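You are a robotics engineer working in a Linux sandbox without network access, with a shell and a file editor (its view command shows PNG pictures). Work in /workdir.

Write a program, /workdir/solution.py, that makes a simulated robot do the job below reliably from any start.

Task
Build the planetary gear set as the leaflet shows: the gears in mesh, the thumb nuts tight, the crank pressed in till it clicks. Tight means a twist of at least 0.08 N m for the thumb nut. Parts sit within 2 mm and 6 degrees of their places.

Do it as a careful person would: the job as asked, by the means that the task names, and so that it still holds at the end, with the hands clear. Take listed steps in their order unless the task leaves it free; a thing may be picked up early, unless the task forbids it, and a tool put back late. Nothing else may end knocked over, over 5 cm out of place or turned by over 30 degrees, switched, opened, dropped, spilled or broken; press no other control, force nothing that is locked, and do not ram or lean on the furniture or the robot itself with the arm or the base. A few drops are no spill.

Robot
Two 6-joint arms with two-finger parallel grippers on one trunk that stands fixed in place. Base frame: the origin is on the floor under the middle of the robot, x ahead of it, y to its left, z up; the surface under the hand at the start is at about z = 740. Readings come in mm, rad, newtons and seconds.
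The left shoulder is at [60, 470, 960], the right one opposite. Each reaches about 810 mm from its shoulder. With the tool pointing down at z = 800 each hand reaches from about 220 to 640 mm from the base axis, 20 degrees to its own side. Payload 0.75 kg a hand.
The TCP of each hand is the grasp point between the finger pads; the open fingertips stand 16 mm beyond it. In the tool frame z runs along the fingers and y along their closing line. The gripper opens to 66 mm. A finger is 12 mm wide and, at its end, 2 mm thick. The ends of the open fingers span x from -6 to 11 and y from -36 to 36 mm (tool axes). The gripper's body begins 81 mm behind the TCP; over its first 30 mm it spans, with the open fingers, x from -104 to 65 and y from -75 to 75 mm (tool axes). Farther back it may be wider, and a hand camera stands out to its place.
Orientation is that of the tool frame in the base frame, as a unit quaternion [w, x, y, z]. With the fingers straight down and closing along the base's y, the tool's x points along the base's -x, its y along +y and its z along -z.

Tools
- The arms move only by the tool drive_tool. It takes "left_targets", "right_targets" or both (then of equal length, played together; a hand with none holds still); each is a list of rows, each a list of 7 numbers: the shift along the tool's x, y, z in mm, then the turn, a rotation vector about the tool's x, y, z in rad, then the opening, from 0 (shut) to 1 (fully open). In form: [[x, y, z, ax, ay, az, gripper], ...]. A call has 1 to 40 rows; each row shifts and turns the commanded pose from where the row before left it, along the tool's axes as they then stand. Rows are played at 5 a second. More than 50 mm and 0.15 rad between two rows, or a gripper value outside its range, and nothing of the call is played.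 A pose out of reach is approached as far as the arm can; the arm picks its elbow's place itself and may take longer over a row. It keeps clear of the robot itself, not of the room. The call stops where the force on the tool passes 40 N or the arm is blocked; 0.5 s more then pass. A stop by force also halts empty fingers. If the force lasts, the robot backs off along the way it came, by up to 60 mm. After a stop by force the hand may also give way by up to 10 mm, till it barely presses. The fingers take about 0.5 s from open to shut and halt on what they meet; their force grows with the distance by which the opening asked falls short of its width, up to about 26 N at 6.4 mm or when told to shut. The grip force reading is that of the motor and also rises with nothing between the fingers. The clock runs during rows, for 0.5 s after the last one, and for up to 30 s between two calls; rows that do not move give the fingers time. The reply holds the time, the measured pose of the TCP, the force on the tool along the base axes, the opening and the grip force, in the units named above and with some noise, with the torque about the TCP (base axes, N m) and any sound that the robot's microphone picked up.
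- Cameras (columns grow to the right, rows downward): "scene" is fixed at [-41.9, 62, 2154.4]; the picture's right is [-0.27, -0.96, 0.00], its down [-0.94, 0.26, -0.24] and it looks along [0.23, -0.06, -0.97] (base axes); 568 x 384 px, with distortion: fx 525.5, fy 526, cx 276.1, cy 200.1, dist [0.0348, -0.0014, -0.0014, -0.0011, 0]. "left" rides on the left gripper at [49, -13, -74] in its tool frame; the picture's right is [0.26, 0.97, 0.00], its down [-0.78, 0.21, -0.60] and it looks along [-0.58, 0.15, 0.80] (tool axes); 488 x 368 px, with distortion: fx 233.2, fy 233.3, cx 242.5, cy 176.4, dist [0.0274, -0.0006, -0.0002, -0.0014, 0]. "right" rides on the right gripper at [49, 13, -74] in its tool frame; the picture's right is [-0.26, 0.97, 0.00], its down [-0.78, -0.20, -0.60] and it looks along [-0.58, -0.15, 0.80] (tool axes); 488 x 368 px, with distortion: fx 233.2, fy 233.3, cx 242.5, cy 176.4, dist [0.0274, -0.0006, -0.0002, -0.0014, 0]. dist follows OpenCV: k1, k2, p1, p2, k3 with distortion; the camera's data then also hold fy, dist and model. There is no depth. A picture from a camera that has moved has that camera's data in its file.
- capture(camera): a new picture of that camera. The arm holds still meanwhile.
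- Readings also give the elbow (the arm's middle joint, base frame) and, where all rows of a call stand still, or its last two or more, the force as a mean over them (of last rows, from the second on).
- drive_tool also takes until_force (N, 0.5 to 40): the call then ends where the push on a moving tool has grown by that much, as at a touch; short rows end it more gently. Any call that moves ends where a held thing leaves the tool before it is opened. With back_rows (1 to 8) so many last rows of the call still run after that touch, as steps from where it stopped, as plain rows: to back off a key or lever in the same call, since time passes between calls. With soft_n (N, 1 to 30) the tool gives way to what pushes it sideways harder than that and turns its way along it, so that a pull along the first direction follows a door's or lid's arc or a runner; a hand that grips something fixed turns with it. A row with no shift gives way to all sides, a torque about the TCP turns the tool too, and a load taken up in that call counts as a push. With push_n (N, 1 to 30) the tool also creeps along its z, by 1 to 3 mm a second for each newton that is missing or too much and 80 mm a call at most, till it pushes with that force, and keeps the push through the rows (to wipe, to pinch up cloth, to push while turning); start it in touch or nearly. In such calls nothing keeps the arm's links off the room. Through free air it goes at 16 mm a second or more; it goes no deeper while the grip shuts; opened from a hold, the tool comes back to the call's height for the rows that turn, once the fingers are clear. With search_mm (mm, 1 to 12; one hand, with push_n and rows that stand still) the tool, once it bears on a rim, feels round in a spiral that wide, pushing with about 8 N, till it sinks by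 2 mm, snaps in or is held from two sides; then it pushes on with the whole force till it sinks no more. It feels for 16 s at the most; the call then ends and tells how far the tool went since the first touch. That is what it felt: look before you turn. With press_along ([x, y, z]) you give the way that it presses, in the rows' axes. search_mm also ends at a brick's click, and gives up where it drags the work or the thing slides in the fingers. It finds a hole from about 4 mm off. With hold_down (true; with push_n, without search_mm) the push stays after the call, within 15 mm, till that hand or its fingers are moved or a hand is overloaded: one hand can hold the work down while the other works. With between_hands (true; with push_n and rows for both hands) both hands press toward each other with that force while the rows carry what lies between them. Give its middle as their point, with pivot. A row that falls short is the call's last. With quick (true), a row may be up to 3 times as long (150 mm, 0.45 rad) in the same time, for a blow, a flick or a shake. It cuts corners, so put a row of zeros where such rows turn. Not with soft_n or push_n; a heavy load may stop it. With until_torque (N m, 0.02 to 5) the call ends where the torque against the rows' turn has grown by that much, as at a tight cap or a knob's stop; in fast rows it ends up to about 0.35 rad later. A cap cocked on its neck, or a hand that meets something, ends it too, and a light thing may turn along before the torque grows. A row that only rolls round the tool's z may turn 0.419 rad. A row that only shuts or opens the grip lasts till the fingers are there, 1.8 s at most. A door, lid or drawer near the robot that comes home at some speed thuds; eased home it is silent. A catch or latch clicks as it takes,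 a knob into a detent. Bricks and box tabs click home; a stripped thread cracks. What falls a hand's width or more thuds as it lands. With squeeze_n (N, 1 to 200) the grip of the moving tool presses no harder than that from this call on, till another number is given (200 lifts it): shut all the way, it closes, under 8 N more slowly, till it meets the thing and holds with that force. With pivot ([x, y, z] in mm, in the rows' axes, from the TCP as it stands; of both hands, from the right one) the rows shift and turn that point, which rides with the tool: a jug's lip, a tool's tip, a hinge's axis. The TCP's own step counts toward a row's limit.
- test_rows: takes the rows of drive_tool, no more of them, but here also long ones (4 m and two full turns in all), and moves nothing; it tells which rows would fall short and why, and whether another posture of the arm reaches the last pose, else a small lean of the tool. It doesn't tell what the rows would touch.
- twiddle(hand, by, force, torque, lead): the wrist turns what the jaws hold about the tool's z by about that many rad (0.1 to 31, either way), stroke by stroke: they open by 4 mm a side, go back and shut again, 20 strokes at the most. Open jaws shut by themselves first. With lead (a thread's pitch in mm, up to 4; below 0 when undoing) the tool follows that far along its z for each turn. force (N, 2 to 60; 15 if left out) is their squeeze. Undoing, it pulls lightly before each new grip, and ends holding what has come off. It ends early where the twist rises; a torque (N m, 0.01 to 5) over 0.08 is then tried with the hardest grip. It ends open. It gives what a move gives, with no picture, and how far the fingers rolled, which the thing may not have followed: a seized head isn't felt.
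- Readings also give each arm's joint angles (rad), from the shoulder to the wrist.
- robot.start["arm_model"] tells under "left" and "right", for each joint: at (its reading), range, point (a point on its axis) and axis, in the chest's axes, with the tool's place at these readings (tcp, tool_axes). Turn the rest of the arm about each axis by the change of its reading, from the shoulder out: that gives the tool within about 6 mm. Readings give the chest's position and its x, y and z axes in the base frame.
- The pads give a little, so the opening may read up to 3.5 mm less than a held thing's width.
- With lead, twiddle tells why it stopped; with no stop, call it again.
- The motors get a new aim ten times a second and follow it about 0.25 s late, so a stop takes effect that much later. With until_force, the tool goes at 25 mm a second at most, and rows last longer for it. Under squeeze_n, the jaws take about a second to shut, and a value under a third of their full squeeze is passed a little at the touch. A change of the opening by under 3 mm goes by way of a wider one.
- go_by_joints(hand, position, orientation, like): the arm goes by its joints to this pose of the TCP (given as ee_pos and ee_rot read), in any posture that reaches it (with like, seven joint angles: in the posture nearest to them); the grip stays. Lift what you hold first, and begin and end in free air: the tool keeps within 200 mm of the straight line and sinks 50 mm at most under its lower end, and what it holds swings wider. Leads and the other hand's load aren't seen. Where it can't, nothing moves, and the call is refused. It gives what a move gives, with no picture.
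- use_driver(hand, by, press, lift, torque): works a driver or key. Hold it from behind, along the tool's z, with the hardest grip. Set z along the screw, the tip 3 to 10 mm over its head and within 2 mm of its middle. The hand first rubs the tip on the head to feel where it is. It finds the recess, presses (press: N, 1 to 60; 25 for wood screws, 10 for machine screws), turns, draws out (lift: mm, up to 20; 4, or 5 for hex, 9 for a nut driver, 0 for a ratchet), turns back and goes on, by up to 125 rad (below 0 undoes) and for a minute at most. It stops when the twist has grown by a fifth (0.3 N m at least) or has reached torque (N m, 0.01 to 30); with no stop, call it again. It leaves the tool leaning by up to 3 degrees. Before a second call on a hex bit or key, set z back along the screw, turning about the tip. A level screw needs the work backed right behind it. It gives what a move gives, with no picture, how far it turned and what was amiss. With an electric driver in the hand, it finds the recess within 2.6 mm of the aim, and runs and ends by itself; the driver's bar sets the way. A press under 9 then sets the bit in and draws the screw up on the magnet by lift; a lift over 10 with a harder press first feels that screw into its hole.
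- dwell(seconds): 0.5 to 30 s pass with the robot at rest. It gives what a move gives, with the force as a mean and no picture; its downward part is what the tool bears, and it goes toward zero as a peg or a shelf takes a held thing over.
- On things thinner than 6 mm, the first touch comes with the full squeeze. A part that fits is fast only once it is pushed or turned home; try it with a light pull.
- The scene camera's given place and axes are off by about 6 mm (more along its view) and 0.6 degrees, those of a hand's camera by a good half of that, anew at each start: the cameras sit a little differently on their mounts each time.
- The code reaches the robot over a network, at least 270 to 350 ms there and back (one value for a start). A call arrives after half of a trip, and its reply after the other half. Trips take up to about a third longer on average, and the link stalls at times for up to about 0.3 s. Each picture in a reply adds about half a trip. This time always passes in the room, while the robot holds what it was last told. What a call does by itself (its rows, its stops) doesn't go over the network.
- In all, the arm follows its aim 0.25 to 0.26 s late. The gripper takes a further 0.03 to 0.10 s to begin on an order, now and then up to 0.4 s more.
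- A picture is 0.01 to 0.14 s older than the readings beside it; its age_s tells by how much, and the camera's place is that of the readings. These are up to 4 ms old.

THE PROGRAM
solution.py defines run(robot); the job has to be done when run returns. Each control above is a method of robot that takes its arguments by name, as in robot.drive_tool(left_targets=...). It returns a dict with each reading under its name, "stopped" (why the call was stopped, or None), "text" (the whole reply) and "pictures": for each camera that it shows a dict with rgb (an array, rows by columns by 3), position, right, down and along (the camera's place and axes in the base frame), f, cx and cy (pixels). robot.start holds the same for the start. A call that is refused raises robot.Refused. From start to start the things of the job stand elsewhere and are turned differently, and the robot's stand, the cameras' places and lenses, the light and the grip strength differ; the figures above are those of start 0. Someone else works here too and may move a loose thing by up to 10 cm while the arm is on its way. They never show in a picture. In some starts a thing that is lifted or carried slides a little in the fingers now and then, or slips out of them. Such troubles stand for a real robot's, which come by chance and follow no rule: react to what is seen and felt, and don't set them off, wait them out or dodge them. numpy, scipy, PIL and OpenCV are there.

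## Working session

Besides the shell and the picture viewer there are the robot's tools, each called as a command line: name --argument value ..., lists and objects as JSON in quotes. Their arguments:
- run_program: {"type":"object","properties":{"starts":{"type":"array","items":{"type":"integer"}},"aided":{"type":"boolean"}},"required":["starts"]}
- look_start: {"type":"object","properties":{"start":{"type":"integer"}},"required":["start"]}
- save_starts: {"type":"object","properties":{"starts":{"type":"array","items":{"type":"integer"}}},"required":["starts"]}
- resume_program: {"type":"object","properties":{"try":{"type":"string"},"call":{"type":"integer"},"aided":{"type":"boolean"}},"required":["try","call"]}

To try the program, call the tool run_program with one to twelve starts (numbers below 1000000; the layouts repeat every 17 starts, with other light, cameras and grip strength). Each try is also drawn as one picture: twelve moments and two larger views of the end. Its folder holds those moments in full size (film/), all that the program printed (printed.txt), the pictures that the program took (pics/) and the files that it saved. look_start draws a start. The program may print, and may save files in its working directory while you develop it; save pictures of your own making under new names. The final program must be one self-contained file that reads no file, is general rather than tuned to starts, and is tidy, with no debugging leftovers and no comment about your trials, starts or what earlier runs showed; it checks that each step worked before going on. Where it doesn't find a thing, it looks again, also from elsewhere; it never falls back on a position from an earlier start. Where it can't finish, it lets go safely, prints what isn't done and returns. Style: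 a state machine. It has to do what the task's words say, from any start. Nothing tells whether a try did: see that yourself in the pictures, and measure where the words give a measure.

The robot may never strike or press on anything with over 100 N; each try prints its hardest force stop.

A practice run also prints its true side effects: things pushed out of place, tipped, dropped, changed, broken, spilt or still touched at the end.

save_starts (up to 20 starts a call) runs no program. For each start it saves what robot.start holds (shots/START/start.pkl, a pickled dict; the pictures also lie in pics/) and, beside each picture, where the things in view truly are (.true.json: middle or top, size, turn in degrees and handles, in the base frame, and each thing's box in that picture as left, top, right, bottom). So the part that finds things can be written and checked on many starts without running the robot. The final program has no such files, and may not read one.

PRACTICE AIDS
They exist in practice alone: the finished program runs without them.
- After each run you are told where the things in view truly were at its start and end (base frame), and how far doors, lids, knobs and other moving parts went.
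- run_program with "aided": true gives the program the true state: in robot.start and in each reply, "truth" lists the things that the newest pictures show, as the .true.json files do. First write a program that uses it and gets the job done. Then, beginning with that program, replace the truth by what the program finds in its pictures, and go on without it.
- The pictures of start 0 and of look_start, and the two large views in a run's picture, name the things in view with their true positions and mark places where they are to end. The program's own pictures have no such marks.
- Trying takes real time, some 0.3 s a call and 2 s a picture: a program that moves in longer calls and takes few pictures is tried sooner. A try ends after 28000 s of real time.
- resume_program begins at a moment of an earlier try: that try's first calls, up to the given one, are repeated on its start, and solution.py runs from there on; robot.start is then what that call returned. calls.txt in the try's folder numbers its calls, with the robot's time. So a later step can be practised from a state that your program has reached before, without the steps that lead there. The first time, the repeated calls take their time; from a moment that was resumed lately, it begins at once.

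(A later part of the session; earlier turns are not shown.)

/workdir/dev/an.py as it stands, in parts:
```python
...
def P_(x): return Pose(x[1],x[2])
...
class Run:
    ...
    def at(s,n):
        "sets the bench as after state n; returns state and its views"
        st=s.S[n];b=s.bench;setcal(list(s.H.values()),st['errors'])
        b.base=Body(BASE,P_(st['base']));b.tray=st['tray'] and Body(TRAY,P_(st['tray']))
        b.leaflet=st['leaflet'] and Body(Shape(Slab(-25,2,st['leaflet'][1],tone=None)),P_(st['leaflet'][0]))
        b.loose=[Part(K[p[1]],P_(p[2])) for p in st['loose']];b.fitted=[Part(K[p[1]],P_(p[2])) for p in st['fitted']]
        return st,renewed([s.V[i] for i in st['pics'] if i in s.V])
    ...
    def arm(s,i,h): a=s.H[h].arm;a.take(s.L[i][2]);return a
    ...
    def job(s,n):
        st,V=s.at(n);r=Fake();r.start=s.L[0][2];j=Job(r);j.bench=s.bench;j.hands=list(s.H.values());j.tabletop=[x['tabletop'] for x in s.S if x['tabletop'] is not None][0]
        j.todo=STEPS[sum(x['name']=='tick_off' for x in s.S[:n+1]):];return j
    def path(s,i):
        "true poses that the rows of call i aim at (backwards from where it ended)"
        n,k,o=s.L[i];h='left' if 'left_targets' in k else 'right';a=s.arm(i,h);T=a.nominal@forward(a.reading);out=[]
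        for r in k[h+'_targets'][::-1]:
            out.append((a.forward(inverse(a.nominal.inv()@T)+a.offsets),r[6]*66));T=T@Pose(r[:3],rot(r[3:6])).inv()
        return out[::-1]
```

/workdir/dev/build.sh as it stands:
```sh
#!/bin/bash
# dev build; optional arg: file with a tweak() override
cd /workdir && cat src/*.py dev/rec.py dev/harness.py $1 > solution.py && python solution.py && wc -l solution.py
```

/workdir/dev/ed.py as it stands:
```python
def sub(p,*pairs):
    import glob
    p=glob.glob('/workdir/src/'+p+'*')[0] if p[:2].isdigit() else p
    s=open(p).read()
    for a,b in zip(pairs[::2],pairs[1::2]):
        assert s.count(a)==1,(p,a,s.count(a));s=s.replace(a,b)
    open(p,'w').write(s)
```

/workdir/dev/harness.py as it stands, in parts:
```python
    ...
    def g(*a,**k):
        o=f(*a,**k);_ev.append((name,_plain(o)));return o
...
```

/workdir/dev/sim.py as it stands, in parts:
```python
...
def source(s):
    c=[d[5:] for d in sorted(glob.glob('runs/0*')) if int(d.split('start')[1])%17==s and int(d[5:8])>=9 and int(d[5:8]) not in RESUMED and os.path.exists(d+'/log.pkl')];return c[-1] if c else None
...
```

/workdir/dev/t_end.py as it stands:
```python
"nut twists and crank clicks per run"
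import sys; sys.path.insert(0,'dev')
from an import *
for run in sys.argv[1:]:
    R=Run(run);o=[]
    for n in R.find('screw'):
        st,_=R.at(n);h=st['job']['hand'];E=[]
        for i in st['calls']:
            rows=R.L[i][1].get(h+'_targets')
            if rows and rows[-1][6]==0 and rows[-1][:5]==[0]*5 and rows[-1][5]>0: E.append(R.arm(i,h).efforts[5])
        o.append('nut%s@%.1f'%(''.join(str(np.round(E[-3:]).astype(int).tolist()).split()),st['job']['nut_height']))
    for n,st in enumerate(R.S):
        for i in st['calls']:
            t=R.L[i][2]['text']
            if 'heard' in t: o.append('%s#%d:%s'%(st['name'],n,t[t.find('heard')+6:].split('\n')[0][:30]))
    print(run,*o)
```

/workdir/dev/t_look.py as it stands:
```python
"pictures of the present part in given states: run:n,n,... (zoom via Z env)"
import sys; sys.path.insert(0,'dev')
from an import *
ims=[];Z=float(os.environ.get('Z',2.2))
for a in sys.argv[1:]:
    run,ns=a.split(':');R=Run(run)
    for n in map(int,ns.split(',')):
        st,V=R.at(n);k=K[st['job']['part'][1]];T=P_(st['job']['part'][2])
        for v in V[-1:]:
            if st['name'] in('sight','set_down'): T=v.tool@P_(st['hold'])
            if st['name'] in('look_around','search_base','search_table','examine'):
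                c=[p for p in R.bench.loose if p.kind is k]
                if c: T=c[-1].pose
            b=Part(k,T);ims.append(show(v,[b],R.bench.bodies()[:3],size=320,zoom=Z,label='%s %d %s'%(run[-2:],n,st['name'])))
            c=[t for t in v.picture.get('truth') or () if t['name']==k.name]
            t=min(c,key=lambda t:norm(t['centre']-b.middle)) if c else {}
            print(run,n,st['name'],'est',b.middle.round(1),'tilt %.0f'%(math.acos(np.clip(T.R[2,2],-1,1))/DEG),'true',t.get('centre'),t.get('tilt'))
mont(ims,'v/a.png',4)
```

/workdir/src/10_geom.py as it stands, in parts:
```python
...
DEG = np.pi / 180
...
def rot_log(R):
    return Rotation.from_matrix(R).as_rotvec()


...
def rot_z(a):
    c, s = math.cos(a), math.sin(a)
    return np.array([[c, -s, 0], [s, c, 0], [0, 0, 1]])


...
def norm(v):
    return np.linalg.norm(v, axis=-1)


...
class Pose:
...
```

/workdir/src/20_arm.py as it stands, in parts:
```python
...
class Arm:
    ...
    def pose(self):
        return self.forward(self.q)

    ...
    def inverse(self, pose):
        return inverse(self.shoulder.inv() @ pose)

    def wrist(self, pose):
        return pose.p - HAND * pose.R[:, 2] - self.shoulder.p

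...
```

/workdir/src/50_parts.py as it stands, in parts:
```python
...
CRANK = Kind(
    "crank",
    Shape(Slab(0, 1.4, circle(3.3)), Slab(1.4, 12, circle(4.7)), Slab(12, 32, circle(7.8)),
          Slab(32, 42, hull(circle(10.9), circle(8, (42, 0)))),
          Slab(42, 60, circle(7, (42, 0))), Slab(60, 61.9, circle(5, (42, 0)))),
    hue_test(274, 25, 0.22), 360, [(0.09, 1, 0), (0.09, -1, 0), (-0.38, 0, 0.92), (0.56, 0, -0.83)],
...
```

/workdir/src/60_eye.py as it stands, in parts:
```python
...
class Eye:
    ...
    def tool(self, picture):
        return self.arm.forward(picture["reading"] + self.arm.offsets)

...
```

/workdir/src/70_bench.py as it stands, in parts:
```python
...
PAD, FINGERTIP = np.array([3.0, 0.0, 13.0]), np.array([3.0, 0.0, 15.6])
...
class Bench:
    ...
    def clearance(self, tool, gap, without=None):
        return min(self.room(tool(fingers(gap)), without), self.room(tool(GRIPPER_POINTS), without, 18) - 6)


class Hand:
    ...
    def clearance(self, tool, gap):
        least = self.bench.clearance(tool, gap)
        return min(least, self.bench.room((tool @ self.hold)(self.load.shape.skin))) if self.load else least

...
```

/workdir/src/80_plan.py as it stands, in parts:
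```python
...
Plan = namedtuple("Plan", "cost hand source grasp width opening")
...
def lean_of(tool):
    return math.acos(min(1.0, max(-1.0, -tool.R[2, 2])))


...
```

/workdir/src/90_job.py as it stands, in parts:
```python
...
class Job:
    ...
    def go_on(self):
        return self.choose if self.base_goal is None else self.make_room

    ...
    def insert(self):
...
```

```bash
cd /workdir && cat > /tmp/e.py <<'E'
import sys; sys.path.insert(0,'dev')
from ed import sub
sub('90','''        part, plan, hand, bench = self.part, self.plan, self.hand, self.bench
        turns =''','''        part, opening, hand, bench = self.part, self.plan.opening, self.hand, self.bench
        turns =''',
'''            tool = part.pose @ plan.grasp
            hovers''','''            tool = part.pose @ self.plan.grasp
            hovers''',
'''hand.clearance(pose, plan.opening))), plan.opening)''','''hand.clearance(pose, opening))), opening)''',
'''            if norm(turn[:2]) > 15 * DEG or abs(turn[2]) > 25 * DEG:
                return self.go_on()
            if shift < 5:
                break
        return self.grasp
''','''            cramped = self.adapt_grasp(turn[2]) < -1 and self.tries[self.approach] < 5
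            if cramped or norm(turn[:2]) > 15 * DEG or abs(turn[2]) > 25 * DEG:
                return self.go_on()
            if shift < 5:
                break
        return self.grasp

    def adapt_grasp(self, turn):
        """Lets the grasp follow a round part's turn about its axis only if that leaves room; gives the room left."""
        part, plan = self.part, self.plan
        grasps = [plan.grasp] + [Pose(R=rot_z(-turn)) @ plan.grasp] * (part.kind.period < 1)
        rooms = [min(3, round(self.bench.clearance(part.pose @ grasp, plan.opening, part))) for grasp in grasps]
        self.plan = plan._replace(grasp=grasps[np.argmax(rooms)])
        return max(rooms)
''',
'''        if norm(arm.pose(PAD) - tool(PAD)) > 3.5:
            return self.approach
''','''        if norm(arm.pose(PAD) - tool(PAD)) > 3.5:
            arm.balks.append(arm.q)
            return self.go_on()
''')
E
python /tmp/e.py && bash dev/build.sh && cat dev/resume.py && cat dev/sim.py | head -60
```

```text
2196 solution.py
"python dev/resume.py run n: writes /tmp/tweak.py, which starts the job at state n (a 'choose') of that run"
import sys,base64,zlib; sys.path.insert(0,'dev')
from an import *
L,P=load(sys.argv[1]);S=states(L);n=int(sys.argv[2]);st=dict(S[n-1]);st['tabletop']=([s['tabletop'] for s in S if s['tabletop'] is not None][0]).astype('u1')
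start={k:v for k,v in L[0][2].items() if k not in('truth','arm_model')};start['pictures']={c:{k:v for k,v in p.items() if k!='rgb'} for c,p in start['pictures'].items()}
open('/tmp/tweak.py','w').write(f'''
import base64,zlib
_start,_st=pickle.loads(zlib.decompress(base64.b64decode({base64.b64encode(zlib.compress(pickle.dumps((start,st))))!r})))
for _p in _start['pictures'].values(): _p['rgb']=np.zeros((368,488,3),'u1')
def prepare(r): r.start=_start;r.log[0]=('start',{{}},_start)
def tweak(j,robot):
    P_=lambda x:Pose(x[1],x[2]);K={{k.name:k for k in KINDS}};b=j.bench;st=_st
    j.calibration.errors=st['errors']
    for h,own in zip(j.hands,st['errors'].reshape(2,-1)*Calibration.SPREAD):
        eye=h.eye;eye.arm.offsets,eye.mount=own[:6],eye.stated.turned(rot(own[9:12]),eye.stated.p).moved(own[6:9]);eye.arm.shoulder=eye.arm.nominal@Pose(own[12:15],rot([*own[15:],0]))
    o=j.robot.dwell(seconds=.5)
    for h in j.hands: h.arm.take(o);h.arm.opening=h.arm.gap;h.arm.synchronise();h.parked=abs(h.arm.pose.p[1])>470 and h.arm.pose.p[2]>960
    b.base=Body(BASE,P_(st['base']));b.tray=st['tray'] and Body(TRAY,P_(st['tray']))
    b.leaflet=st['leaflet'] and Body(Shape(Slab(-25,2,st['leaflet'][1],tone=None)),P_(st['leaflet'][0]))
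    b.loose=[Part(K[p[1]],P_(p[2])) for p in st['loose']];b.fitted=[Part(K[p[1]],P_(p[2])) for p in st['fitted']]
    j.tabletop=st['tabletop'].astype(float);j.todo=list(STEPS[len(b.fitted):]);j.survey=j.{S[n]['name']}
''')
print(S[n]['name'],'call',callno(L,S[n]['i0']))
"Dry run of the job with a kinematic robot, stored survey pictures and perfect later perception. args: layouts"
import sys; sys.path.insert(0,'dev')
import lib
from an import *
class Sim:
    class Refused(Exception): pass
    def __init__(s,start): s.start=start;s.t=0;s.pics=0
    def reply(s,h,T,rolling=False):
        q=inverse(Pose(T.p-SHOULDER[h],T.R));a=s.arms[h];q=q-a.lead(q+a.offsets,a.way);T=Pose(SHOULDER[h])@forward(q);j=q*SIGNS[h]
        tq=-.35*T.R[:,2]*(s.state=='screw' and s.job.nut_height<60 and a.opening==0 and rolling)
        return {h+'_joint angles':[j[0],j[1],0,*j[2:]],h+'_ee_pos':T.p,h+'_ee_rot':to_quaternion(T.R),h+'_finger_gap':s.gap(h),'stopped':None,'text':'snap'*(s.state=='press'),'time':s.t,h+'_ft_force':[0,0,0],h+'_ft_torque':tq}
    def gap(s,h):
        a=s.arms[h];j=s.job
        return max(a.opening,7 if s.state=='slide_base' else j.plan.width-1 if j.plan and (j.hand.load or s.state in('grasp','screw')) else 0)
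    def drive_tool(s,**k):
        h='left' if 'left_targets' in k else 'right';rows=np.array(k[h+'_targets']);s.t+=.8+.2*len(rows)
        assert norm(rows[:,:3]).max()<=50 and (norm(rows[:,3:6])<=np.where(norm(rows[:,[0,1,3,4]])==0,.419,.15)).all()
        return s.reply(h,s.arms[h].aim,rows[-1,5]>.002)
    def go_by_joints(s,hand,position,orientation): s.t+=1.5;return s.reply(hand,Pose(position,from_quaternion(orientation)))
def source(s):
    c=[d[5:] for d in sorted(glob.glob('runs/0*')) if int(d.split('start')[1])%17==s and int(d[5:8])>=9 and int(d[5:8]) not in RESUMED and os.path.exists(d+'/log.pkl')];return c[-1] if c else None
RESUMED=(12,13,14,15,16,21,23)
def prepare(run):
    f=f'/tmp/stock{run}.pkl';L,H,b,V=restore(run);r=Sim(L[0][2]);j=Job(r);r.arms={h.side:h.arm for h in j.hands};r.job=j
    E={h.side:h.eye for h in j.hands};V=[E[v.picture['cam']].view(dict(v.picture,eye=E[v.picture['cam']])) for v in V[:32]];b=j.bench
    if not os.path.exists(f):
        n=12 if run<'010' else len(states(L)[0]['pics'])
        j.views=V[:n];rest=V[n:];b.base=find_base(j.views);look=Hand.look;Hand.look=lambda s,*a:renewed([rest.pop(0)])[0];j.calibrate();j.take_stock();Hand.look=look
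        pickle.dump((b.base.pose,b.tray and b.tray.pose,b.leaflet,[(p.kind.name,p.pose) for p in b.loose],j.tabletop,j.calibration.errors),open(f,'wb'))
    base,tray,b.leaflet,loose,j.tabletop,err=pickle.load(open(f,'rb'));b.tray=tray and Body(TRAY,tray);b.base=Body(BASE,base);b.loose=[Part(K[n],p) for n,p in loose];setcal(j.hands,err)
    return j,r,renewed(V)
def fake(j,r,V):
    def look(e): r.pics+=1;return e.view(dict(V[0].picture,eye=e,reading=e.arm.reading,gap=e.arm.gap))
    Eye.look=look;lib.locate=lambda view,bench,kind,poses,span,without=None:(1,Part(kind,without.pose));Job.see_load=Job.see_base=lambda *a:True;Calibration.add_base=lambda *a:True
    Job.match_on_site=lambda s,*a:(1,s.part.pose);lib.find_parts=lambda *a,**k:0;lib.find_tray=lambda *a:None
def play(j,r,st,until=0):
    out=[];t0=time.time();b0=j.bench.base.pose.p.copy();cpu=Counter()
    try:
      while st and (len(j.todo)>until or not until):
        n=r.state=st.__name__;t1=time.time();st=j.enter(st);cpu[n]+=time.time()-t1
        if n=='grasp': out.append('%s:%s%d'%(SH[j.part.kind.name][:2],j.hand.side[0],lean_of(j.hand.arm.pose)/DEG+.5)+('' if j.plan.cost<4 else '(%.0f)'%j.plan.cost)+('>' if j.resting_places else ''))
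        elif n=='slide_base': out.append('slide%s'%(j.bench.base.pose.p-b0)[:2].round())
        elif n=='screw':
            c=min(j.bench.room((j.tool_on_nut()@Pose(R=rot_z(a)))(GRIPPER_POINTS),None,40) for a in TURNS)
            if c<30: out.append('sweep%.0f'%c)
        elif n in('set_aside','give_up','search_table','examine'): out.append(n.upper())
    except Exception: import traceback;print(traceback.format_exc()[-600:])
    return ' '.join(map(str,[n,len(j.bench.fitted),'t',round(r.t),'cpu',round(time.time()-t0),[(k,round(v)) for k,v in cpu.most_common(2)],*out]))
def cont(run,n):
    R=Run(run);j=R.job(n);r=Sim(R.L[0][2]);j.robot=r;r.arms={h.side:h.arm for h in j.hands};r.job=j;j.hand=j.hands[0]
    for h in j.hands: h.arm.robot=r;h.arm.take(R.L[[i for s in R.S[:n+1] for i in s['calls']][-1]][2]);h.arm.guess_aim()
    return j,r,list(R.V.values())[:1]
if __name__=='__main__':
  J=[(s,*prepare(s if '_' in s else source(int(s)))) for s in sys.argv[1:] if '_' in s or source(int(s))]
  for s,j,r,V in J: fake(j,r,V);print(s,{SH[k.name]:j.bench.missing(k) for k in KINDS if j.bench.missing(k)} or '',play(j,r,j.make_room),flush=True)
```

```bash
cd /workdir && cat > /tmp/t1.py <<'E'
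import sys; sys.path.insert(0,'dev')
from an import *
for run,n in [('028_start123',186),('022_start65',114),('028_start119',176),('028_start120',165)]:
    R=Run(run);J=R.job(n-1)
    st=R.S[n-1];j=st['job'];b=R.bench;T=P_(j['part'][2])
    J.part=part=min([p for p in b.loose if p.kind.name==j['part'][1]],key=lambda p:norm(p.pose.p-T.p))
    J.plan=Plan(0,None,P_(j['plan'][2]),P_(j['plan'][3]),*j['plan'][4:])
    print(run,J.adapt_grasp(rot_log(J.plan.source.R.T@T.R)[2]),b.clearance(T@J.plan.grasp,J.plan.opening,part))
E
python /tmp/t1.py; (OMP_NUM_THREADS=1 timeout 400 python dev/sim.py 028_start123 > /tmp/a.txt 2>&1 & OMP_NUM_THREADS=1 timeout 400 python dev/sim.py 028_start121 > /tmp/b.txt 2>&1; wait); cat /tmp/a.txt /tmp/b.txt
```

```text
028_start123 2 2.288900069372995
022_start65 3 4.5678762371285035
028_start119 -1 -0.7160618814357482
028_start120 3 4.834857990111345
028_start123  finish 20 t 980 cpu 36 [('choose', 16), ('carry', 9)] ro:r0> sl:r0> slide[-78. -43.] be:l5 be:l15 be:l15 be:l20(5) ri:r10 ro:r0 ro:r20 ro:l15 pl:r0 pl:r0 pl:l40(5) su:l35 sl:r0 sl:l20 sl:l20 sp:r0 nu:r0 nu:r0 nu:r0 cr:l16> cr:l35(5)
028_start121  finish 20 t 1041 cpu 29 [('choose', 11), ('carry', 8)] ro:r0> nu:l0> nu:r0> slide[-135.  -48.] be:l0 be:l0 be:l0 be:l10 ri:r25 ro:l0 ro:l5 ro:r10 pl:l0 pl:r15 pl:r5 su:l10 sl:l0 sl:l25 sl:l35(5) sp:r15 nu:l0 nu:l20> nu:l0 nu:l25> nu:l0 cr:l7> cr:l35(4)
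```

```bash
cd /workdir; python dev/brief.py 028_start121:149-166 028_start121:208-220 028_start124:188-206; python dev/t_look.py 028_start121:151,154,158,213,216 028_start124:190,194,197
```

```text
028_start121 149:tick_off(0s) 
150:choose(sle l 0s) 151:approach(5s loc0.91) 152:grasp(9s) 153:carry(5s) 154:sight(0s load0.87 b0.74) 155:carry(0s) 156:set_aside(0s) 157:carry(7s) 158:set_down(6s load0.83) 
159:choose(sle r 0s) 160:approach(13s loc0.94) 161:grasp(7s) 162:carry(4s) 163:sight(0s load0.88 b0.64) 164:insert(9s peck1 rock0 h-0.7) 165:release(2s) 166:inspect(3s b0.63 site0.83@0.3)
028_start121 208:set_down(6s load0.84) 
209:choose(nut l 0s) 210:approach(5s loc0.90) 211:grasp(7s) 212:carry(5s) 213:sight(0s load0.78 b0.71) 214:insert(31s peck1 rock3 h4.2) 215:carry(7s) 216:sight(0s load0.83 b0.65) 217:insert(17s peck1 rock0 h0.8) 218:start_nut(0s) 219:screw(114s b0.59,0.57,0.61,0.64,0.62,0.66 str0000001 t nut59.5) 220:inspect(2s b0.71 site0.72@0.0)
028_start124 188:tick_off(0s) 
189:choose(cra l 0s) 190:approach(9s loc0.71,0.39) 191:grasp(18s) 192:carry(5s) 193:carry(0s) 194:look_around(4s) 
195:choose(cra l 0s) 196:plan_relay(0s) 197:approach(20s loc0.71,0.74) 198:grasp(17s) 199:carry(3s) 200:carry(0s) 201:look_around(5s) 
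202:choose(cra l 0s) 203:plan_relay(0s) 204:approach(12s loc0.85) 205:grasp(5s) 206:carry(5s)
028_start121 151 approach est [678.5 136.1 752.7] tilt 0 true None None
028_start121 154 sight est [387.2  25.7 836.1] tilt 3 true None None
028_start121 158 set_down est [416.2 -82.3 766.9] tilt 0 true None None
028_start121 213 sight est [384.4  27.1 829. ] tilt 0 true None None
028_start121 216 sight est [386.1  25.5 828.3] tilt 0 true None None
028_start124 190 approach est [541.8 287.1 750.7] tilt 68 true None None
028_start124 194 look_around est [599.4 236.5 749. ] tilt 90 true None None
028_start124 197 approach est [598.6 238.3 749.4] tilt 91 true None None
```

View /workdir/v/a.png

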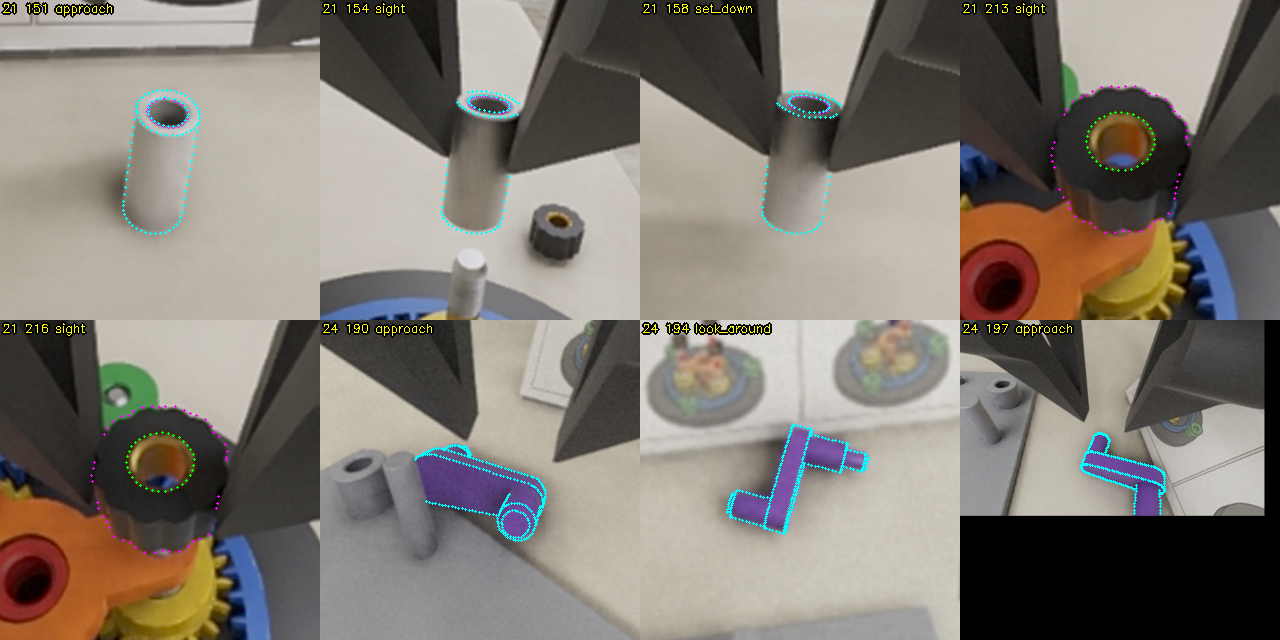

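```bash
cd /workdir && cat > /tmp/t1.py <<'E'
import sys; sys.path.insert(0,'dev')
from an import *
R=Run('028_start124')
for n in (191,198,205):
    st,V=R.at(n-1);j=st['job'];T=P_(j['part'][2]);g=P_(j['plan'][3]);tool=T@g;h=j['hand']
    part=[p for p in R.bench.loose if p.kind is CRANK][0]
    print(n,'goal',tool(PAD).round(1),'pinch',g(PAD).round(1),'w',j['plan'][4:],'lean %.0f'%(lean_of(tool)/DEG),'span',norm(R.H[h].arm.wrist(tool)).round(),R.H[h].arm.inverse(tool).round(2))
    c=R.S[n]['calls']
    for i in c[:2]+c[-3:]+R.S[n+1]['calls']:
        a=R.arm(i,h);o=R.L[i][2]
        print('   ',i,len(R.L[i][1].get(h+'_targets',[])),(a.pose(PAD)-tool(PAD)).round(1),'gap',a.gap,o[h+'_ft_force'],o['stopped'],'clr %.1f'%R.bench.clearance(a.pose,a.gap,part))
E
python /tmp/t1.py; cat runs/028_start124/printed.txt
```

```text
191 goal [534.7 256.7 754.5] pinch [42.  0. 53.] w [14, 26] lean 30 span 498.0 [-0.62  0.82  1.41  0.64  0.96 -1.44]
    1099 10 [-0.8 -2.2  0.3] gap 25.5 [-8.3, 6.1, 3.5] None clr 7.0
    1100 1 [-1.9 -0.5 -1.5] gap 25.5 [0.7, -1.9, 0.9] None clr 5.2
    1102 1 [-0.8 -0.3 -0.9] gap 25.5 [-7.3, 4.2, 2.7] None clr 5.7
    1103 1 [-0.2 -0.5 -0.5] gap 25.5 [4.8, -4.6, -5.7] None clr 6.1
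    1104 3 [-0.3 -1.4 -0.6] gap 12.6 [-0.6, -1.1, -0.2] None clr 5.6
    1107 35 [-13.7 -26.3 112.6] gap 0.0 [10.9, -7.6, -3.1] stopped in row 14 (left hand): the held thing left the tool; the commanded pose is now the measured one clr 12.0
198 goal [587.2 267.5 747.6] pinch [42.  0. 53.] w [14, 26] lean 10 span 548.0 [-0.42  0.94  1.08  0.19  1.06 -1.67]
    1125 10 [-1.4 -0.5 -1.1] gap 25.8 [-2.6, 1.0, 2.7] None clr 0.7
    1126 1 [ 1.4 -0.   0.7] gap 25.8 [2.3, -1.7, -4.2] None clr 0.0
    1127 1 [-0.7  1.   0.2] gap 25.8 [5.9, -1.6, -3.7] None clr 0.7
    1128 1 [0.6 0.4 0.1] gap 25.8 [-12.6, 6.7, 2.5] None clr 0.2
    1129 3 [0.2 0.5 0.1] gap 12.6 [-5.1, 3.1, 0.3] None clr 0.2
    1132 23 [-55.6 -46.8  46.1] gap 0.0 [-8.7, 6.3, 2.4] stopped in row 12 (left hand): the held thing left the tool; the commanded pose is now the measured one clr 12.0
205 goal [601.4 260.5 748.9] pinch [21.  0. 37.] w [10, 22] lean 31 span 470.0 [-0.34  0.76  1.56 -0.31  0.3  -2.7 ]
    1150 10 [ 0.2 -0.   0.8] gap 21.8 [-6.2, 1.2, 3.4] None clr 2.7
    1151 3 [ 0.1 -0.3  0.9] gap 8.8 [2.3, -2.1, 0.3] None clr 2.9
    1150 10 [ 0.2 -0.   0.8] gap 21.8 [-6.2, 1.2, 3.4] None clr 2.7
    1151 3 [ 0.1 -0.3  0.9] gap 8.8 [2.3, -2.1, 0.3] None clr 2.9
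    1154 20 [-319.6 -106.7   22.4] gap 8.8 [-1.0, 1.7, 4.0] None clr 12.0
Stopped in carry: stopped in row 14 (left hand): the held thing left the tool; the comma
Stopped in carry: stopped in row 12 (left hand): the held thing left the tool; the comma
```

run_program --starts '[126,127,128,129,130,131,133,140]'

```text
start 126: the program ran to its end; ended at 1408 s after 756 calls; force stops 0; side effects: none; picture: runs/029_start126/film.png
truly, at the start (base frame, mm): gear set base middle [424.0, 100.0, 775.0], turned -90.0 degrees; ball bearing middle [377.0, 399.0, 756.0], turned -90.0 degrees; ball bearing middle [377.0, 354.0, 756.0], turned -90.0 degrees; ball bearing middle [376.0, 309.0, 756.0], turned -90.0 degrees; ball bearing middle [376.0, 264.0, 756.0], turned -90.0 degrees; ring gear middle [552.0, -96.0, 747.0], turned 4.0 degrees; planet gear middle [350.0, -71.0, 751.0], turned -171.0 degrees; spacer sleeve middle [577.0, 225.0, 753.0], turned 78.0 degrees; planet gear middle [398.0, -170.0, 751.0], turned 70.0 degrees; spacer sleeve middle [550.0, 310.0, 753.0], turned 49.0 degrees; planet gear middle [334.0, -208.0, 751.0], turned 90.0 degrees; spacer sleeve middle [421.0, 345.0, 759.0], turned 134.0 degrees; guide roller middle [538.0, 159.0, 750.0], turned 73.0 degrees; guide roller middle [478.0, 462.0, 750.0], turned -152.0 degrees; guide roller middle [225.0, 408.0, 750.0], turned 89.0 degrees; sun gear middle [549.0, 358.0, 763.0], turned 124.0 degrees
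truly, at the end (base frame, mm): gear set base middle [389.0, 50.0, 775.0], turned -91.0 degrees; ring gear middle [389.0, 50.0, 763.0], turned 20.0 degrees; planet gear middle [374.0, 77.0, 769.0], turned -116.0 degrees; planet gear middle [373.0, 24.0, 769.0], turned 85.0 degrees; planet gear middle [419.0, 49.0, 769.0], turned -177.0 degrees; guide roller middle [420.0, -7.0, 770.0], turned 39.0 degrees; guide roller middle [323.0, 52.0, 770.0], turned 145.0 degrees; guide roller middle [422.0, 106.0, 770.0], turned 103.0 degrees; spider plate middle [396.0, 50.0, 795.0], turned -91.0 degrees; thumb nut middle [373.0, 25.0, 807.0], turned -123.0 degrees; thumb nut middle [374.0, 77.0, 807.0], turned 16.0 degrees; thumb nut middle [419.0, 50.0, 807.0], turned 93.0 degrees; crank middle [370.0, 61.0, 818.0], turned 149.0 degrees; peg board middle [425.0, 331.0, 764.0], turned -91.0 degrees

start 127: the program ran to its end; ended at 1421 s after 743 calls; force stops 0; side effects: none; picture: runs/029_start127/film.png
truly, at the start (base frame, mm): gear set base middle [434.0, 20.0, 775.0], turned -87.0 degrees; ball bearing middle [391.0, 294.0, 756.0], turned -94.0 degrees; ball bearing middle [388.0, 250.0, 756.0], turned -94.0 degrees; ball bearing middle [385.0, 205.0, 756.0], turned -94.0 degrees; ball bearing middle [382.0, 160.0, 756.0], turned -94.0 degrees; ring gear middle [489.0, -178.0, 747.0], turned 25.0 degrees; planet gear middle [295.0, -125.0, 751.0], turned 6.0 degrees; spacer sleeve middle [280.0, -57.0, 753.0], turned -95.0 degrees; planet gear middle [294.0, -233.0, 751.0], turned -162.0 degrees; spacer sleeve middle [248.0, 148.0, 753.0], turned 158.0 degrees; planet gear middle [433.0, -319.0, 751.0], turned -143.0 degrees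; spacer sleeve middle [271.0, 189.0, 753.0], turned -104.0 degrees; guide roller middle [326.0, 283.0, 750.0], turned -85.0 degrees; guide roller middle [262.0, 87.0, 750.0], turned -88.0 degrees; guide roller middle [246.0, 11.0, 750.0], turned 126.0 degrees; sun gear middle [469.0, 390.0, 763.0], turned -180.0 degrees
truly, at the end (base frame, mm): gear set base middle [385.0, 30.0, 775.0], turned -91.0 degrees; ring gear middle [385.0, 30.0, 763.0], turned 1.0 degrees; planet gear middle [370.0, 57.0, 769.0], turned 76.0 degrees; planet gear middle [415.0, 29.0, 769.0], turned 116.0 degrees; planet gear middle [369.0, 5.0, 769.0], turned -103.0 degrees; guide roller middle [419.0, 86.0, 770.0], turned -95.0 degrees; guide roller middle [320.0, 32.0, 770.0], turned -90.0 degrees; guide roller middle [416.0, -27.0, 770.0], turned -143.0 degrees; sun gear middle [385.0, 31.0, 776.0], turned 167.0 degrees; spider plate middle [381.0, 38.0, 795.0], turned 29.0 degrees; thumb nut middle [370.0, 57.0, 807.0], turned -29.0 degrees; thumb nut middle [415.0, 30.0, 807.0], turned -148.0 degrees; thumb nut middle [369.0, 5.0, 807.0], turned 143.0 degrees; crank middle [402.0, 20.0, 818.0], turned -31.0 degrees; peg board middle [435.0, 224.0, 764.0], turned -94.0 degrees

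start 128: the program ran to its end; ended at 1561 s after 784 calls; force stops 0; side effects: none; picture: runs/029_start128/film.png
truly, at the start (base frame, mm): gear set base middle [421.0, -80.0, 775.0], turned -92.0 degrees; ball bearing middle [405.0, 252.0, 756.0], turned -91.0 degrees; ball bearing middle [404.0, 207.0, 756.0], turned -90.0 degrees; ball bearing middle [404.0, 162.0, 756.0], turned -90.0 degrees; ball bearing middle [404.0, 117.0, 756.0], turned -90.0 degrees; ring gear middle [484.0, -293.0, 747.0], turned -132.0 degrees; planet gear middle [334.0, -210.0, 751.0], turned -80.0 degrees; spacer sleeve middle [599.0, 12.0, 753.0], turned -22.0 degrees; planet gear middle [567.0, -475.0, 751.0], turned -102.0 degrees; spacer sleeve middle [347.0, 42.0, 753.0], turned -9.0 degrees; planet gear middle [322.0, -332.0, 751.0], turned -60.0 degrees; spacer sleeve middle [263.0, 162.0, 753.0], turned -154.0 degrees; guide roller middle [257.0, -92.0, 750.0], turned -52.0 degrees; guide roller middle [520.0, 308.0, 750.0], turned 126.0 degrees; guide roller middle [278.0, 53.0, 750.0], turned 143.0 degrees; sun gear middle [594.0, 228.0, 763.0], turned 5.0 degrees
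truly, at the end (base frame, mm): gear set base middle [389.0, -49.0, 775.0], turned -88.0 degrees; ring gear middle [389.0, -50.0, 763.0], turned -144.0 degrees; planet gear middle [420.0, -49.0, 769.0], turned -76.0 degrees; planet gear middle [373.0, -24.0, 769.0], turned -56.0 degrees; planet gear middle [375.0, -76.0, 769.0], turned -36.0 degrees; guide roller middle [324.0, -52.0, 770.0], turned -54.0 degrees; guide roller middle [420.0, 8.0, 770.0], turned 72.0 degrees; guide roller middle [424.0, -105.0, 770.0], turned 133.0 degrees; spider plate middle [396.0, -50.0, 795.0], turned -88.0 degrees; thumb nut middle [375.0, -76.0, 807.0], turned 87.0 degrees; thumb nut middle [419.0, -48.0, 807.0], turned -78.0 degrees; thumb nut middle [373.0, -24.0, 807.0], turned -13.0 degrees; crank middle [381.0, -31.0, 818.0], turned 114.0 degrees; peg board middle [454.0, 185.0, 764.0], turned -90.0 degrees

start 129: the program ran to its end; ended at 1481 s after 743 calls; force stops 0; side effects: none; picture: runs/029_start129/film.png
truly, at the start (base frame, mm): gear set base middle [488.0, 24.0, 775.0], turned 97.0 degrees; ball bearing middle [382.0, 301.0, 756.0], turned -89.0 degrees; ball bearing middle [383.0, 256.0, 756.0], turned -89.0 degrees; ball bearing middle [383.0, 211.0, 756.0], turned -89.0 degrees; ball bearing middle [384.0, 166.0, 756.0], turned -89.0 degrees; ring gear middle [512.0, -157.0, 747.0], turned 114.0 degrees; planet gear middle [273.0, -357.0, 751.0], turned -134.0 degrees; spacer sleeve middle [327.0, 85.0, 753.0], turned 139.0 degrees; planet gear middle [260.0, -99.0, 751.0], turned 4.0 degrees; spacer sleeve middle [560.0, 151.0, 753.0], turned -106.0 degrees; planet gear middle [423.0, -354.0, 751.0], turned 107.0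 degrees; spacer sleeve middle [334.0, -57.0, 753.0], turned 167.0 degrees; guide roller middle [285.0, 320.0, 750.0], turned -158.0 degrees; guide roller middle [404.0, 363.0, 750.0], turned 34.0 degrees; sun gear middle [265.0, 202.0, 763.0], turned 169.0 degrees; spider plate middle [553.0, -358.0, 744.0], turned -119.0 degrees
truly, at the end (base frame, mm): gear set base middle [391.0, 44.0, 775.0], turned 94.0 degrees; ring gear middle [391.0, 44.0, 763.0], turned 68.0 degrees; planet gear middle [407.0, 18.0, 769.0], turned 127.0 degrees; planet gear middle [404.0, 70.0, 769.0], turned 63.0 degrees; planet gear middle [360.0, 42.0, 769.0], turned 85.0 degrees; guide roller middle [456.0, 48.0, 770.0], turned 65.0 degrees; guide roller middle [362.0, -15.0, 770.0], turned -7.0 degrees; guide roller middle [354.0, 98.0, 770.0], turned 137.0 degrees; spider plate middle [394.0, 38.0, 795.0], turned -146.0 degrees; thumb nut middle [361.0, 42.0, 807.0], turned -18.0 degrees; thumb nut middle [407.0, 19.0, 807.0], turned -150.0 degrees; thumb nut middle [404.0, 71.0, 807.0], turned -85.0 degrees; crank middle [374.0, 57.0, 818.0], turned 140.0 degrees; peg board middle [432.0, 234.0, 764.0], turned -89.0 degrees

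start 130: the program ran to its end; ended at 1456 s after 785 calls; force stops 0; side effects: none; picture: runs/029_start130/film.png
truly, at the start (base frame, mm): gear set base middle [440.0, 45.0, 775.0], turned 23.0 degrees; ball bearing middle [413.0, 332.0, 756.0], turned -91.0 degrees; ball bearing middle [412.0, 287.0, 756.0], turned -91.0 degrees; ball bearing middle [411.0, 242.0, 756.0], turned -91.0 degrees; ball bearing middle [410.0, 197.0, 756.0], turned -91.0 degrees; ring gear middle [530.0, -139.0, 747.0], turned 178.0 degrees; planet gear middle [313.0, -191.0, 751.0], turned -37.0 degrees; spacer sleeve middle [320.0, 202.0, 753.0], turned -144.0 degrees; planet gear middle [359.0, -265.0, 751.0], turned 15.0 degrees; spacer sleeve middle [588.0, 85.0, 753.0], turned 25.0 degrees; planet gear middle [429.0, -337.0, 751.0], turned -87.0 degrees; spacer sleeve middle [340.0, 311.0, 753.0], turned -30.0 degrees; guide roller middle [267.0, -31.0, 750.0], turned 35.0 degrees; guide roller middle [284.0, 317.0, 750.0], turned -165.0 degrees; guide roller middle [510.0, 436.0, 750.0], turned -104.0 degrees; sun gear middle [253.0, 234.0, 763.0], turned -145.0 degrees
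truly, at the end (base frame, mm): gear set base middle [390.0, 50.0, 775.0], turned 22.0 degrees; ring gear middle [390.0, 50.0, 763.0], turned -154.0 degrees; planet gear middle [372.0, 26.0, 769.0], turned -28.0 degrees; planet gear middle [420.0, 46.0, 769.0], turned -48.0 degrees; spacer sleeve middle [420.0, 46.0, 778.0], turned -7.0 degrees; planet gear middle [378.0, 78.0, 769.0], turned 31.0 degrees; spacer sleeve middle [372.0, 26.0, 778.0], turned -50.0 degrees; guide roller middle [326.0, 59.0, 770.0], turned 53.0 degrees; guide roller middle [430.0, 102.0, 770.0], turned -173.0 degrees; guide roller middle [415.0, -10.0, 770.0], turned -108.0 degrees; sun gear middle [390.0, 50.0, 776.0], turned -139.0 degrees; spider plate middle [397.0, 49.0, 795.0], turned -98.0 degrees; thumb nut middle [372.0, 26.0, 807.0], turned -168.0 degrees; thumb nut middle [379.0, 78.0, 807.0], turned -118.0 degrees; thumb nut middle [420.0, 46.0, 807.0], turned 93.0 degrees; crank middle [397.0, 31.0, 818.0], turned -71.0 degrees

start 131: the program ran to its end; ended at 1542 s after 793 calls; force stops 0; side effects: none; picture: runs/029_start131/film.png
truly, at the start (base frame, mm): gear set base middle [421.0, -42.0, 775.0], turned -112.0 degrees; ball bearing middle [438.0, 279.0, 756.0], turned -100.0 degrees; ball bearing middle [430.0, 235.0, 756.0], turned -100.0 degrees; ball bearing middle [422.0, 190.0, 756.0], turned -100.0 degrees; ball bearing middle [415.0, 146.0, 756.0], turned -100.0 degrees; ring gear middle [521.0, -232.0, 747.0], turned -92.0 degrees; planet gear middle [570.0, -328.0, 751.0], turned 177.0 degrees; spacer sleeve middle [547.0, 342.0, 753.0], turned 117.0 degrees; planet gear middle [526.0, -398.0, 751.0], turned 174.0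 degrees; spacer sleeve middle [480.0, 188.0, 759.0], turned 72.0 degrees; planet gear middle [231.0, -323.0, 751.0], turned -175.0 degrees; spacer sleeve middle [255.0, -56.0, 753.0], turned 146.0 degrees; guide roller middle [561.0, 67.0, 750.0], turned -80.0 degrees; guide roller middle [335.0, 253.0, 750.0], turned 138.0 degrees; guide roller middle [278.0, 178.0, 750.0], turned -156.0 degrees; sun gear middle [310.0, 106.0, 763.0], turned -99.0 degrees
truly, at the end (base frame, mm): gear set base middle [401.0, -51.0, 775.0], turned -116.0 degrees; ring gear middle [402.0, -51.0, 763.0], turned -48.0 degrees; planet gear middle [399.0, -22.0, 769.0], turned -136.0 degrees; planet gear middle [377.0, -69.0, 769.0], turned -135.0 degrees; planet gear middle [429.0, -64.0, 769.0], turned 107.0 degrees; guide roller middle [407.0, -117.0, 770.0], turned -84.0 degrees; guide roller middle [455.0, -15.0, 770.0], turned -139.0 degrees; guide roller middle [343.0, -23.0, 770.0], turned -161.0 degrees; sun gear middle [401.0, -51.0, 776.0], turned -116.0 degrees; spider plate middle [395.0, -56.0, 795.0], turned 124.0 degrees; thumb nut middle [377.0, -68.0, 807.0], turned -15.0 degrees; thumb nut middle [429.0, -64.0, 807.0], turned -8.0 degrees; thumb nut middle [399.0, -21.0, 807.0], turned -15.0 degrees; crank middle [392.0, -33.0, 818.0], turned 115.0 degrees; peg board middle [477.0, 204.0, 764.0], turned -100.0 degrees

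start 133: the program ran to its end; ended at 1443 s after 759 calls; force stops 0; side effects: none; picture: runs/029_start133/film.png
truly, at the start (base frame, mm): gear set base middle [395.0, -52.0, 775.0], turned -89.0 degrees; ball bearing middle [393.0, 258.0, 756.0], turned -93.0 degrees; ball bearing middle [391.0, 213.0, 756.0], turned -93.0 degrees; ball bearing middle [389.0, 169.0, 756.0], turned -93.0 degrees; ball bearing middle [387.0, 124.0, 756.0], turned -93.0 degrees; ring gear middle [467.0, -248.0, 747.0], turned -78.0 degrees; planet gear middle [215.0, -294.0, 751.0], turned -174.0 degrees; spacer sleeve middle [584.0, 229.0, 753.0], turned -64.0 degrees; planet gear middle [578.0, -219.0, 751.0], turned -15.0 degrees; spacer sleeve middle [496.0, 115.0, 759.0], turned -36.0 degrees; planet gear middle [320.0, -306.0, 751.0], turned -169.0 degrees; spacer sleeve middle [606.0, 55.0, 753.0], turned 6.0 degrees; guide roller middle [537.0, -6.0, 750.0], turned 73.0 degrees; guide roller middle [404.0, 64.0, 750.0], turned -107.0 degrees; guide roller middle [285.0, 161.0, 750.0], turned 11.0 degrees; sun gear middle [285.0, 94.0, 763.0], turned 114.0 degrees
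truly, at the end (base frame, mm): gear set base middle [395.0, -50.0, 775.0], turned -88.0 degrees; ring gear middle [395.0, -50.0, 763.0], turned -84.0 degrees; planet gear middle [381.0, -77.0, 769.0], turned -159.0 degrees; planet gear middle [425.0, -49.0, 769.0], turned 0.0 degrees; planet gear middle [379.0, -25.0, 769.0], turned -80.0 degrees; guide roller middle [430.0, -105.0, 770.0], turned 125.0 degrees; guide roller middle [425.0, 8.0, 770.0], turned -116.0 degrees; guide roller middle [330.0, -53.0, 770.0], turned -105.0 degrees; spider plate middle [402.0, -50.0, 795.0], turned -88.0 degrees; thumb nut middle [381.0, -77.0, 807.0], turned -93.0 degrees; thumb nut middle [425.0, -49.0, 807.0], turned 11.0 degrees; thumb nut middle [379.0, -25.0, 807.0], turned 1.0 degrees; crank middle [380.0, -66.0, 818.0], turned -133.0 degrees; peg board middle [439.0, 188.0, 764.0], turned -93.0 degrees

start 140: the program ran to its end; ended at 1586 s after 807 calls; force stops 0; side effects: none; picture: runs/029_start140/film.png
truly, at the start (base frame, mm): gear set base middle [471.0, -11.0, 775.0], turned -89.0 degrees; ball bearing middle [454.0, 302.0, 756.0], turned -90.0 degrees; ball bearing middle [454.0, 257.0, 756.0], turned -90.0 degrees; ball bearing middle [454.0, 212.0, 756.0], turned -90.0 degrees; ball bearing middle [454.0, 167.0, 756.0], turned -90.0 degrees; ring gear middle [465.0, -222.0, 747.0], turned 136.0 degrees; planet gear middle [611.0, 9.0, 751.0], turned 135.0 degrees; spacer sleeve middle [609.0, 235.0, 753.0], turned -36.0 degrees; planet gear middle [432.0, -364.0, 751.0], turned 7.0 degrees; spacer sleeve middle [376.0, 344.0, 753.0], turned 165.0 degrees; planet gear middle [454.0, -441.0, 751.0], turned 124.0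 degrees; spacer sleeve middle [349.0, -31.0, 753.0], turned 58.0 degrees; guide roller middle [314.0, 105.0, 750.0], turned -65.0 degrees; guide roller middle [340.0, -101.0, 750.0], turned 67.0 degrees; guide roller middle [286.0, 219.0, 750.0], turned -15.0 degrees; sun gear middle [681.0, 139.0, 763.0], turned 107.0 degrees
truly, at the end (base frame, mm): gear set base middle [398.0, -37.0, 775.0], turned -76.0 degrees; ring gear middle [398.0, -37.0, 763.0], turned 129.0 degrees; planet gear middle [377.0, -15.0, 769.0], turned 171.0 degrees; guide roller middle [443.0, -85.0, 770.0], turned -129.0 degrees; guide roller middle [334.0, -53.0, 770.0], turned 84.0 degrees; guide roller middle [416.0, 25.0, 770.0], turned -16.0 degrees; spider plate middle [404.0, -35.0, 795.0], turned -76.0 degrees; thumb nut middle [389.0, -66.0, 807.0], turned 56.0 degrees; crank middle [383.0, -22.0, 818.0], turned 134.0 degrees; peg board middle [503.0, 235.0, 764.0], turned -90.0 degrees
```

```bash
cd /workdir; for s in 126 127 128 129 130 131 133 140; do python dev/brief.py 029_start$s; cat runs/029_start$s/printed.txt; done; python dev/t_end.py $(cd runs; ls -d 029_*) | cut -c1-250; cat dev/mont.py; ls runs/029_start140/film | head -20
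```

```text
029_start126 SLIDE_BASE#4 bew1 be be be ri ro ro row2#74 pl pl pl su sl sl sl sp nuw1 N7 nu> nu N7 nu> nu N7 cr> cr PRESS#205 FINISH#209 t1408 
029_start127 SLIDE_BASE#4 bew1 be be be ri ro ro ro pl pl pl su slw3#119 sl sl sp nu N7 nu N7 nu> nu N7 cr> cr PRESS#199 FINISH#203 t1421 
029_start128 SLIDE_BASE#4 be be be be ri row1 ro ro LOOK_AROUN#82 plw1 pl pl suw1 sl sl sl sp nu> nuw1 N7 nu> nu N7 nu> nuw1 N7 cr PRESS#210 FINISH#214 t1561 
029_start129 sl> SLIDE_BASE#10 be be be be LOOK_AROUN#50 riw1 ro ro row1 plw1 pl pl suw3#119 sl sl sl sp nu> nuw1 N7 nu> nuw1 N7 nu> nu N7 cr> cr PRESS#220 FINISH#224 t1481 
029_start130 SLIDE_BASE#4 be be bew1 be ri row2#56 ro ro pl pl pl suw1 sl sl sl sp nu N7 nu> nu N7 nu> nuw2#187 N7 cr> cr PRESS#205 FINISH#209 t1456 
029_start131 SLIDE_BASE#4 cr> be be be be ri NUDGE#56 NUDGE#58 ro ro ro LOOK_AROUN#90 pl pl pl su sl sl sl sp nu N7 nu> nu N7 nu> nu N7 cr PRESS#212 FINISH#216 t1542 
029_start133 be be be be ri NUDGE#48 ro ro row1 LOOK_AROUN#80 plw1 pl pl su sl slw4#131 sl sp nuw1 N7 nu N7 nu> nu N7 cr> cr PRESS#202 FINISH#206 t1443 
029_start140 ro> LOOK_AROUN#12 sl> SLIDE_BASE#20 be be be be ri NUDGE#66 ro ro ro pl pl pl su> suw1 sl slw3#152 slw2#161 sp nu N7 nu N7 nu N7 cr> cr PRESS#217 FINISH#221 t1585 
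029_start126 nut[244,291,389]@59.5 nut[265,271,361]@59.5 nut[265,245,481]@59.5 press#205: snap
029_start127 nut[243,214,450]@59.5 nut[252,201,531]@59.5 nut[271,319,389]@59.5 press#199: snap
029_start128 nut[247,284,362]@59.5 nut[279,232,403]@59.5 nut[217,311,506]@59.4 press#210: snap
029_start129 nut[234,264,443]@59.5 nut[276,255,422]@59.4 nut[265,298,499]@59.5 press#220: snap
029_start130 nut[279,289,442]@59.5 nut[242,251,440]@59.4 nut[274,277,433]@59.5 press#205: snap
029_start131 nut[250,244,403]@59.5 nut[174,422,487]@59.4 nut[275,249,350]@59.4 press#212: snap
029_start133 nut[277,305,546]@59.5 nut[277,285,509]@59.5 nut[235,295,334]@59.5 press#202: snap
029_start140 nut[284,273,484]@59.5 nut[140,290,473]@59.4 nut[303,246,505]@59.5 press#217: snap
import sys,cv2,numpy as np,glob
def mont(ims,out,cols=3,scale=1.0,labels=None,flip=False):
    o=[]
    for i,im in enumerate(ims):
        if flip: im=im[::-1,::-1]
        im=cv2.resize(np.ascontiguousarray(im),None,fx=scale,fy=scale,interpolation=cv2.INTER_CUBIC if scale>1 else cv2.INTER_AREA)
        if labels: cv2.putText(im,str(labels[i]),(3,14),0,0.45,(0,255,255),1)
        o.append(im)
    H=max(i.shape[0] for i in o);W=max(i.shape[1] for i in o)
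    o=[cv2.copyMakeBorder(i,0,H-i.shape[0],0,W-i.shape[1],0) for i in o]
    while len(o)%cols:o.append(np.zeros_like(o[0]))
    cv2.imwrite(out,np.vstack([np.hstack(o[i:i+cols]) for i in range(0,len(o),cols)]))
if __name__=='__main__':
    out,cols,scale,flip=sys.argv[1],int(sys.argv[2]),float(sys.argv[3]),int(sys.argv[4])
    fs=sys.argv[5:]
    mont([cv2.imread(f) for f in fs],out,cols,scale,[f.split('/')[-1][:-4] for f in fs],flip)
00_0s.png
01_39s.png
02_90s.png
03_165s.png
04_265s.png
05_365s.png
06_566s.png
07_788s.png
08_980s.png
09_1144s.png
10_1414s.png
11_1586s.png
```

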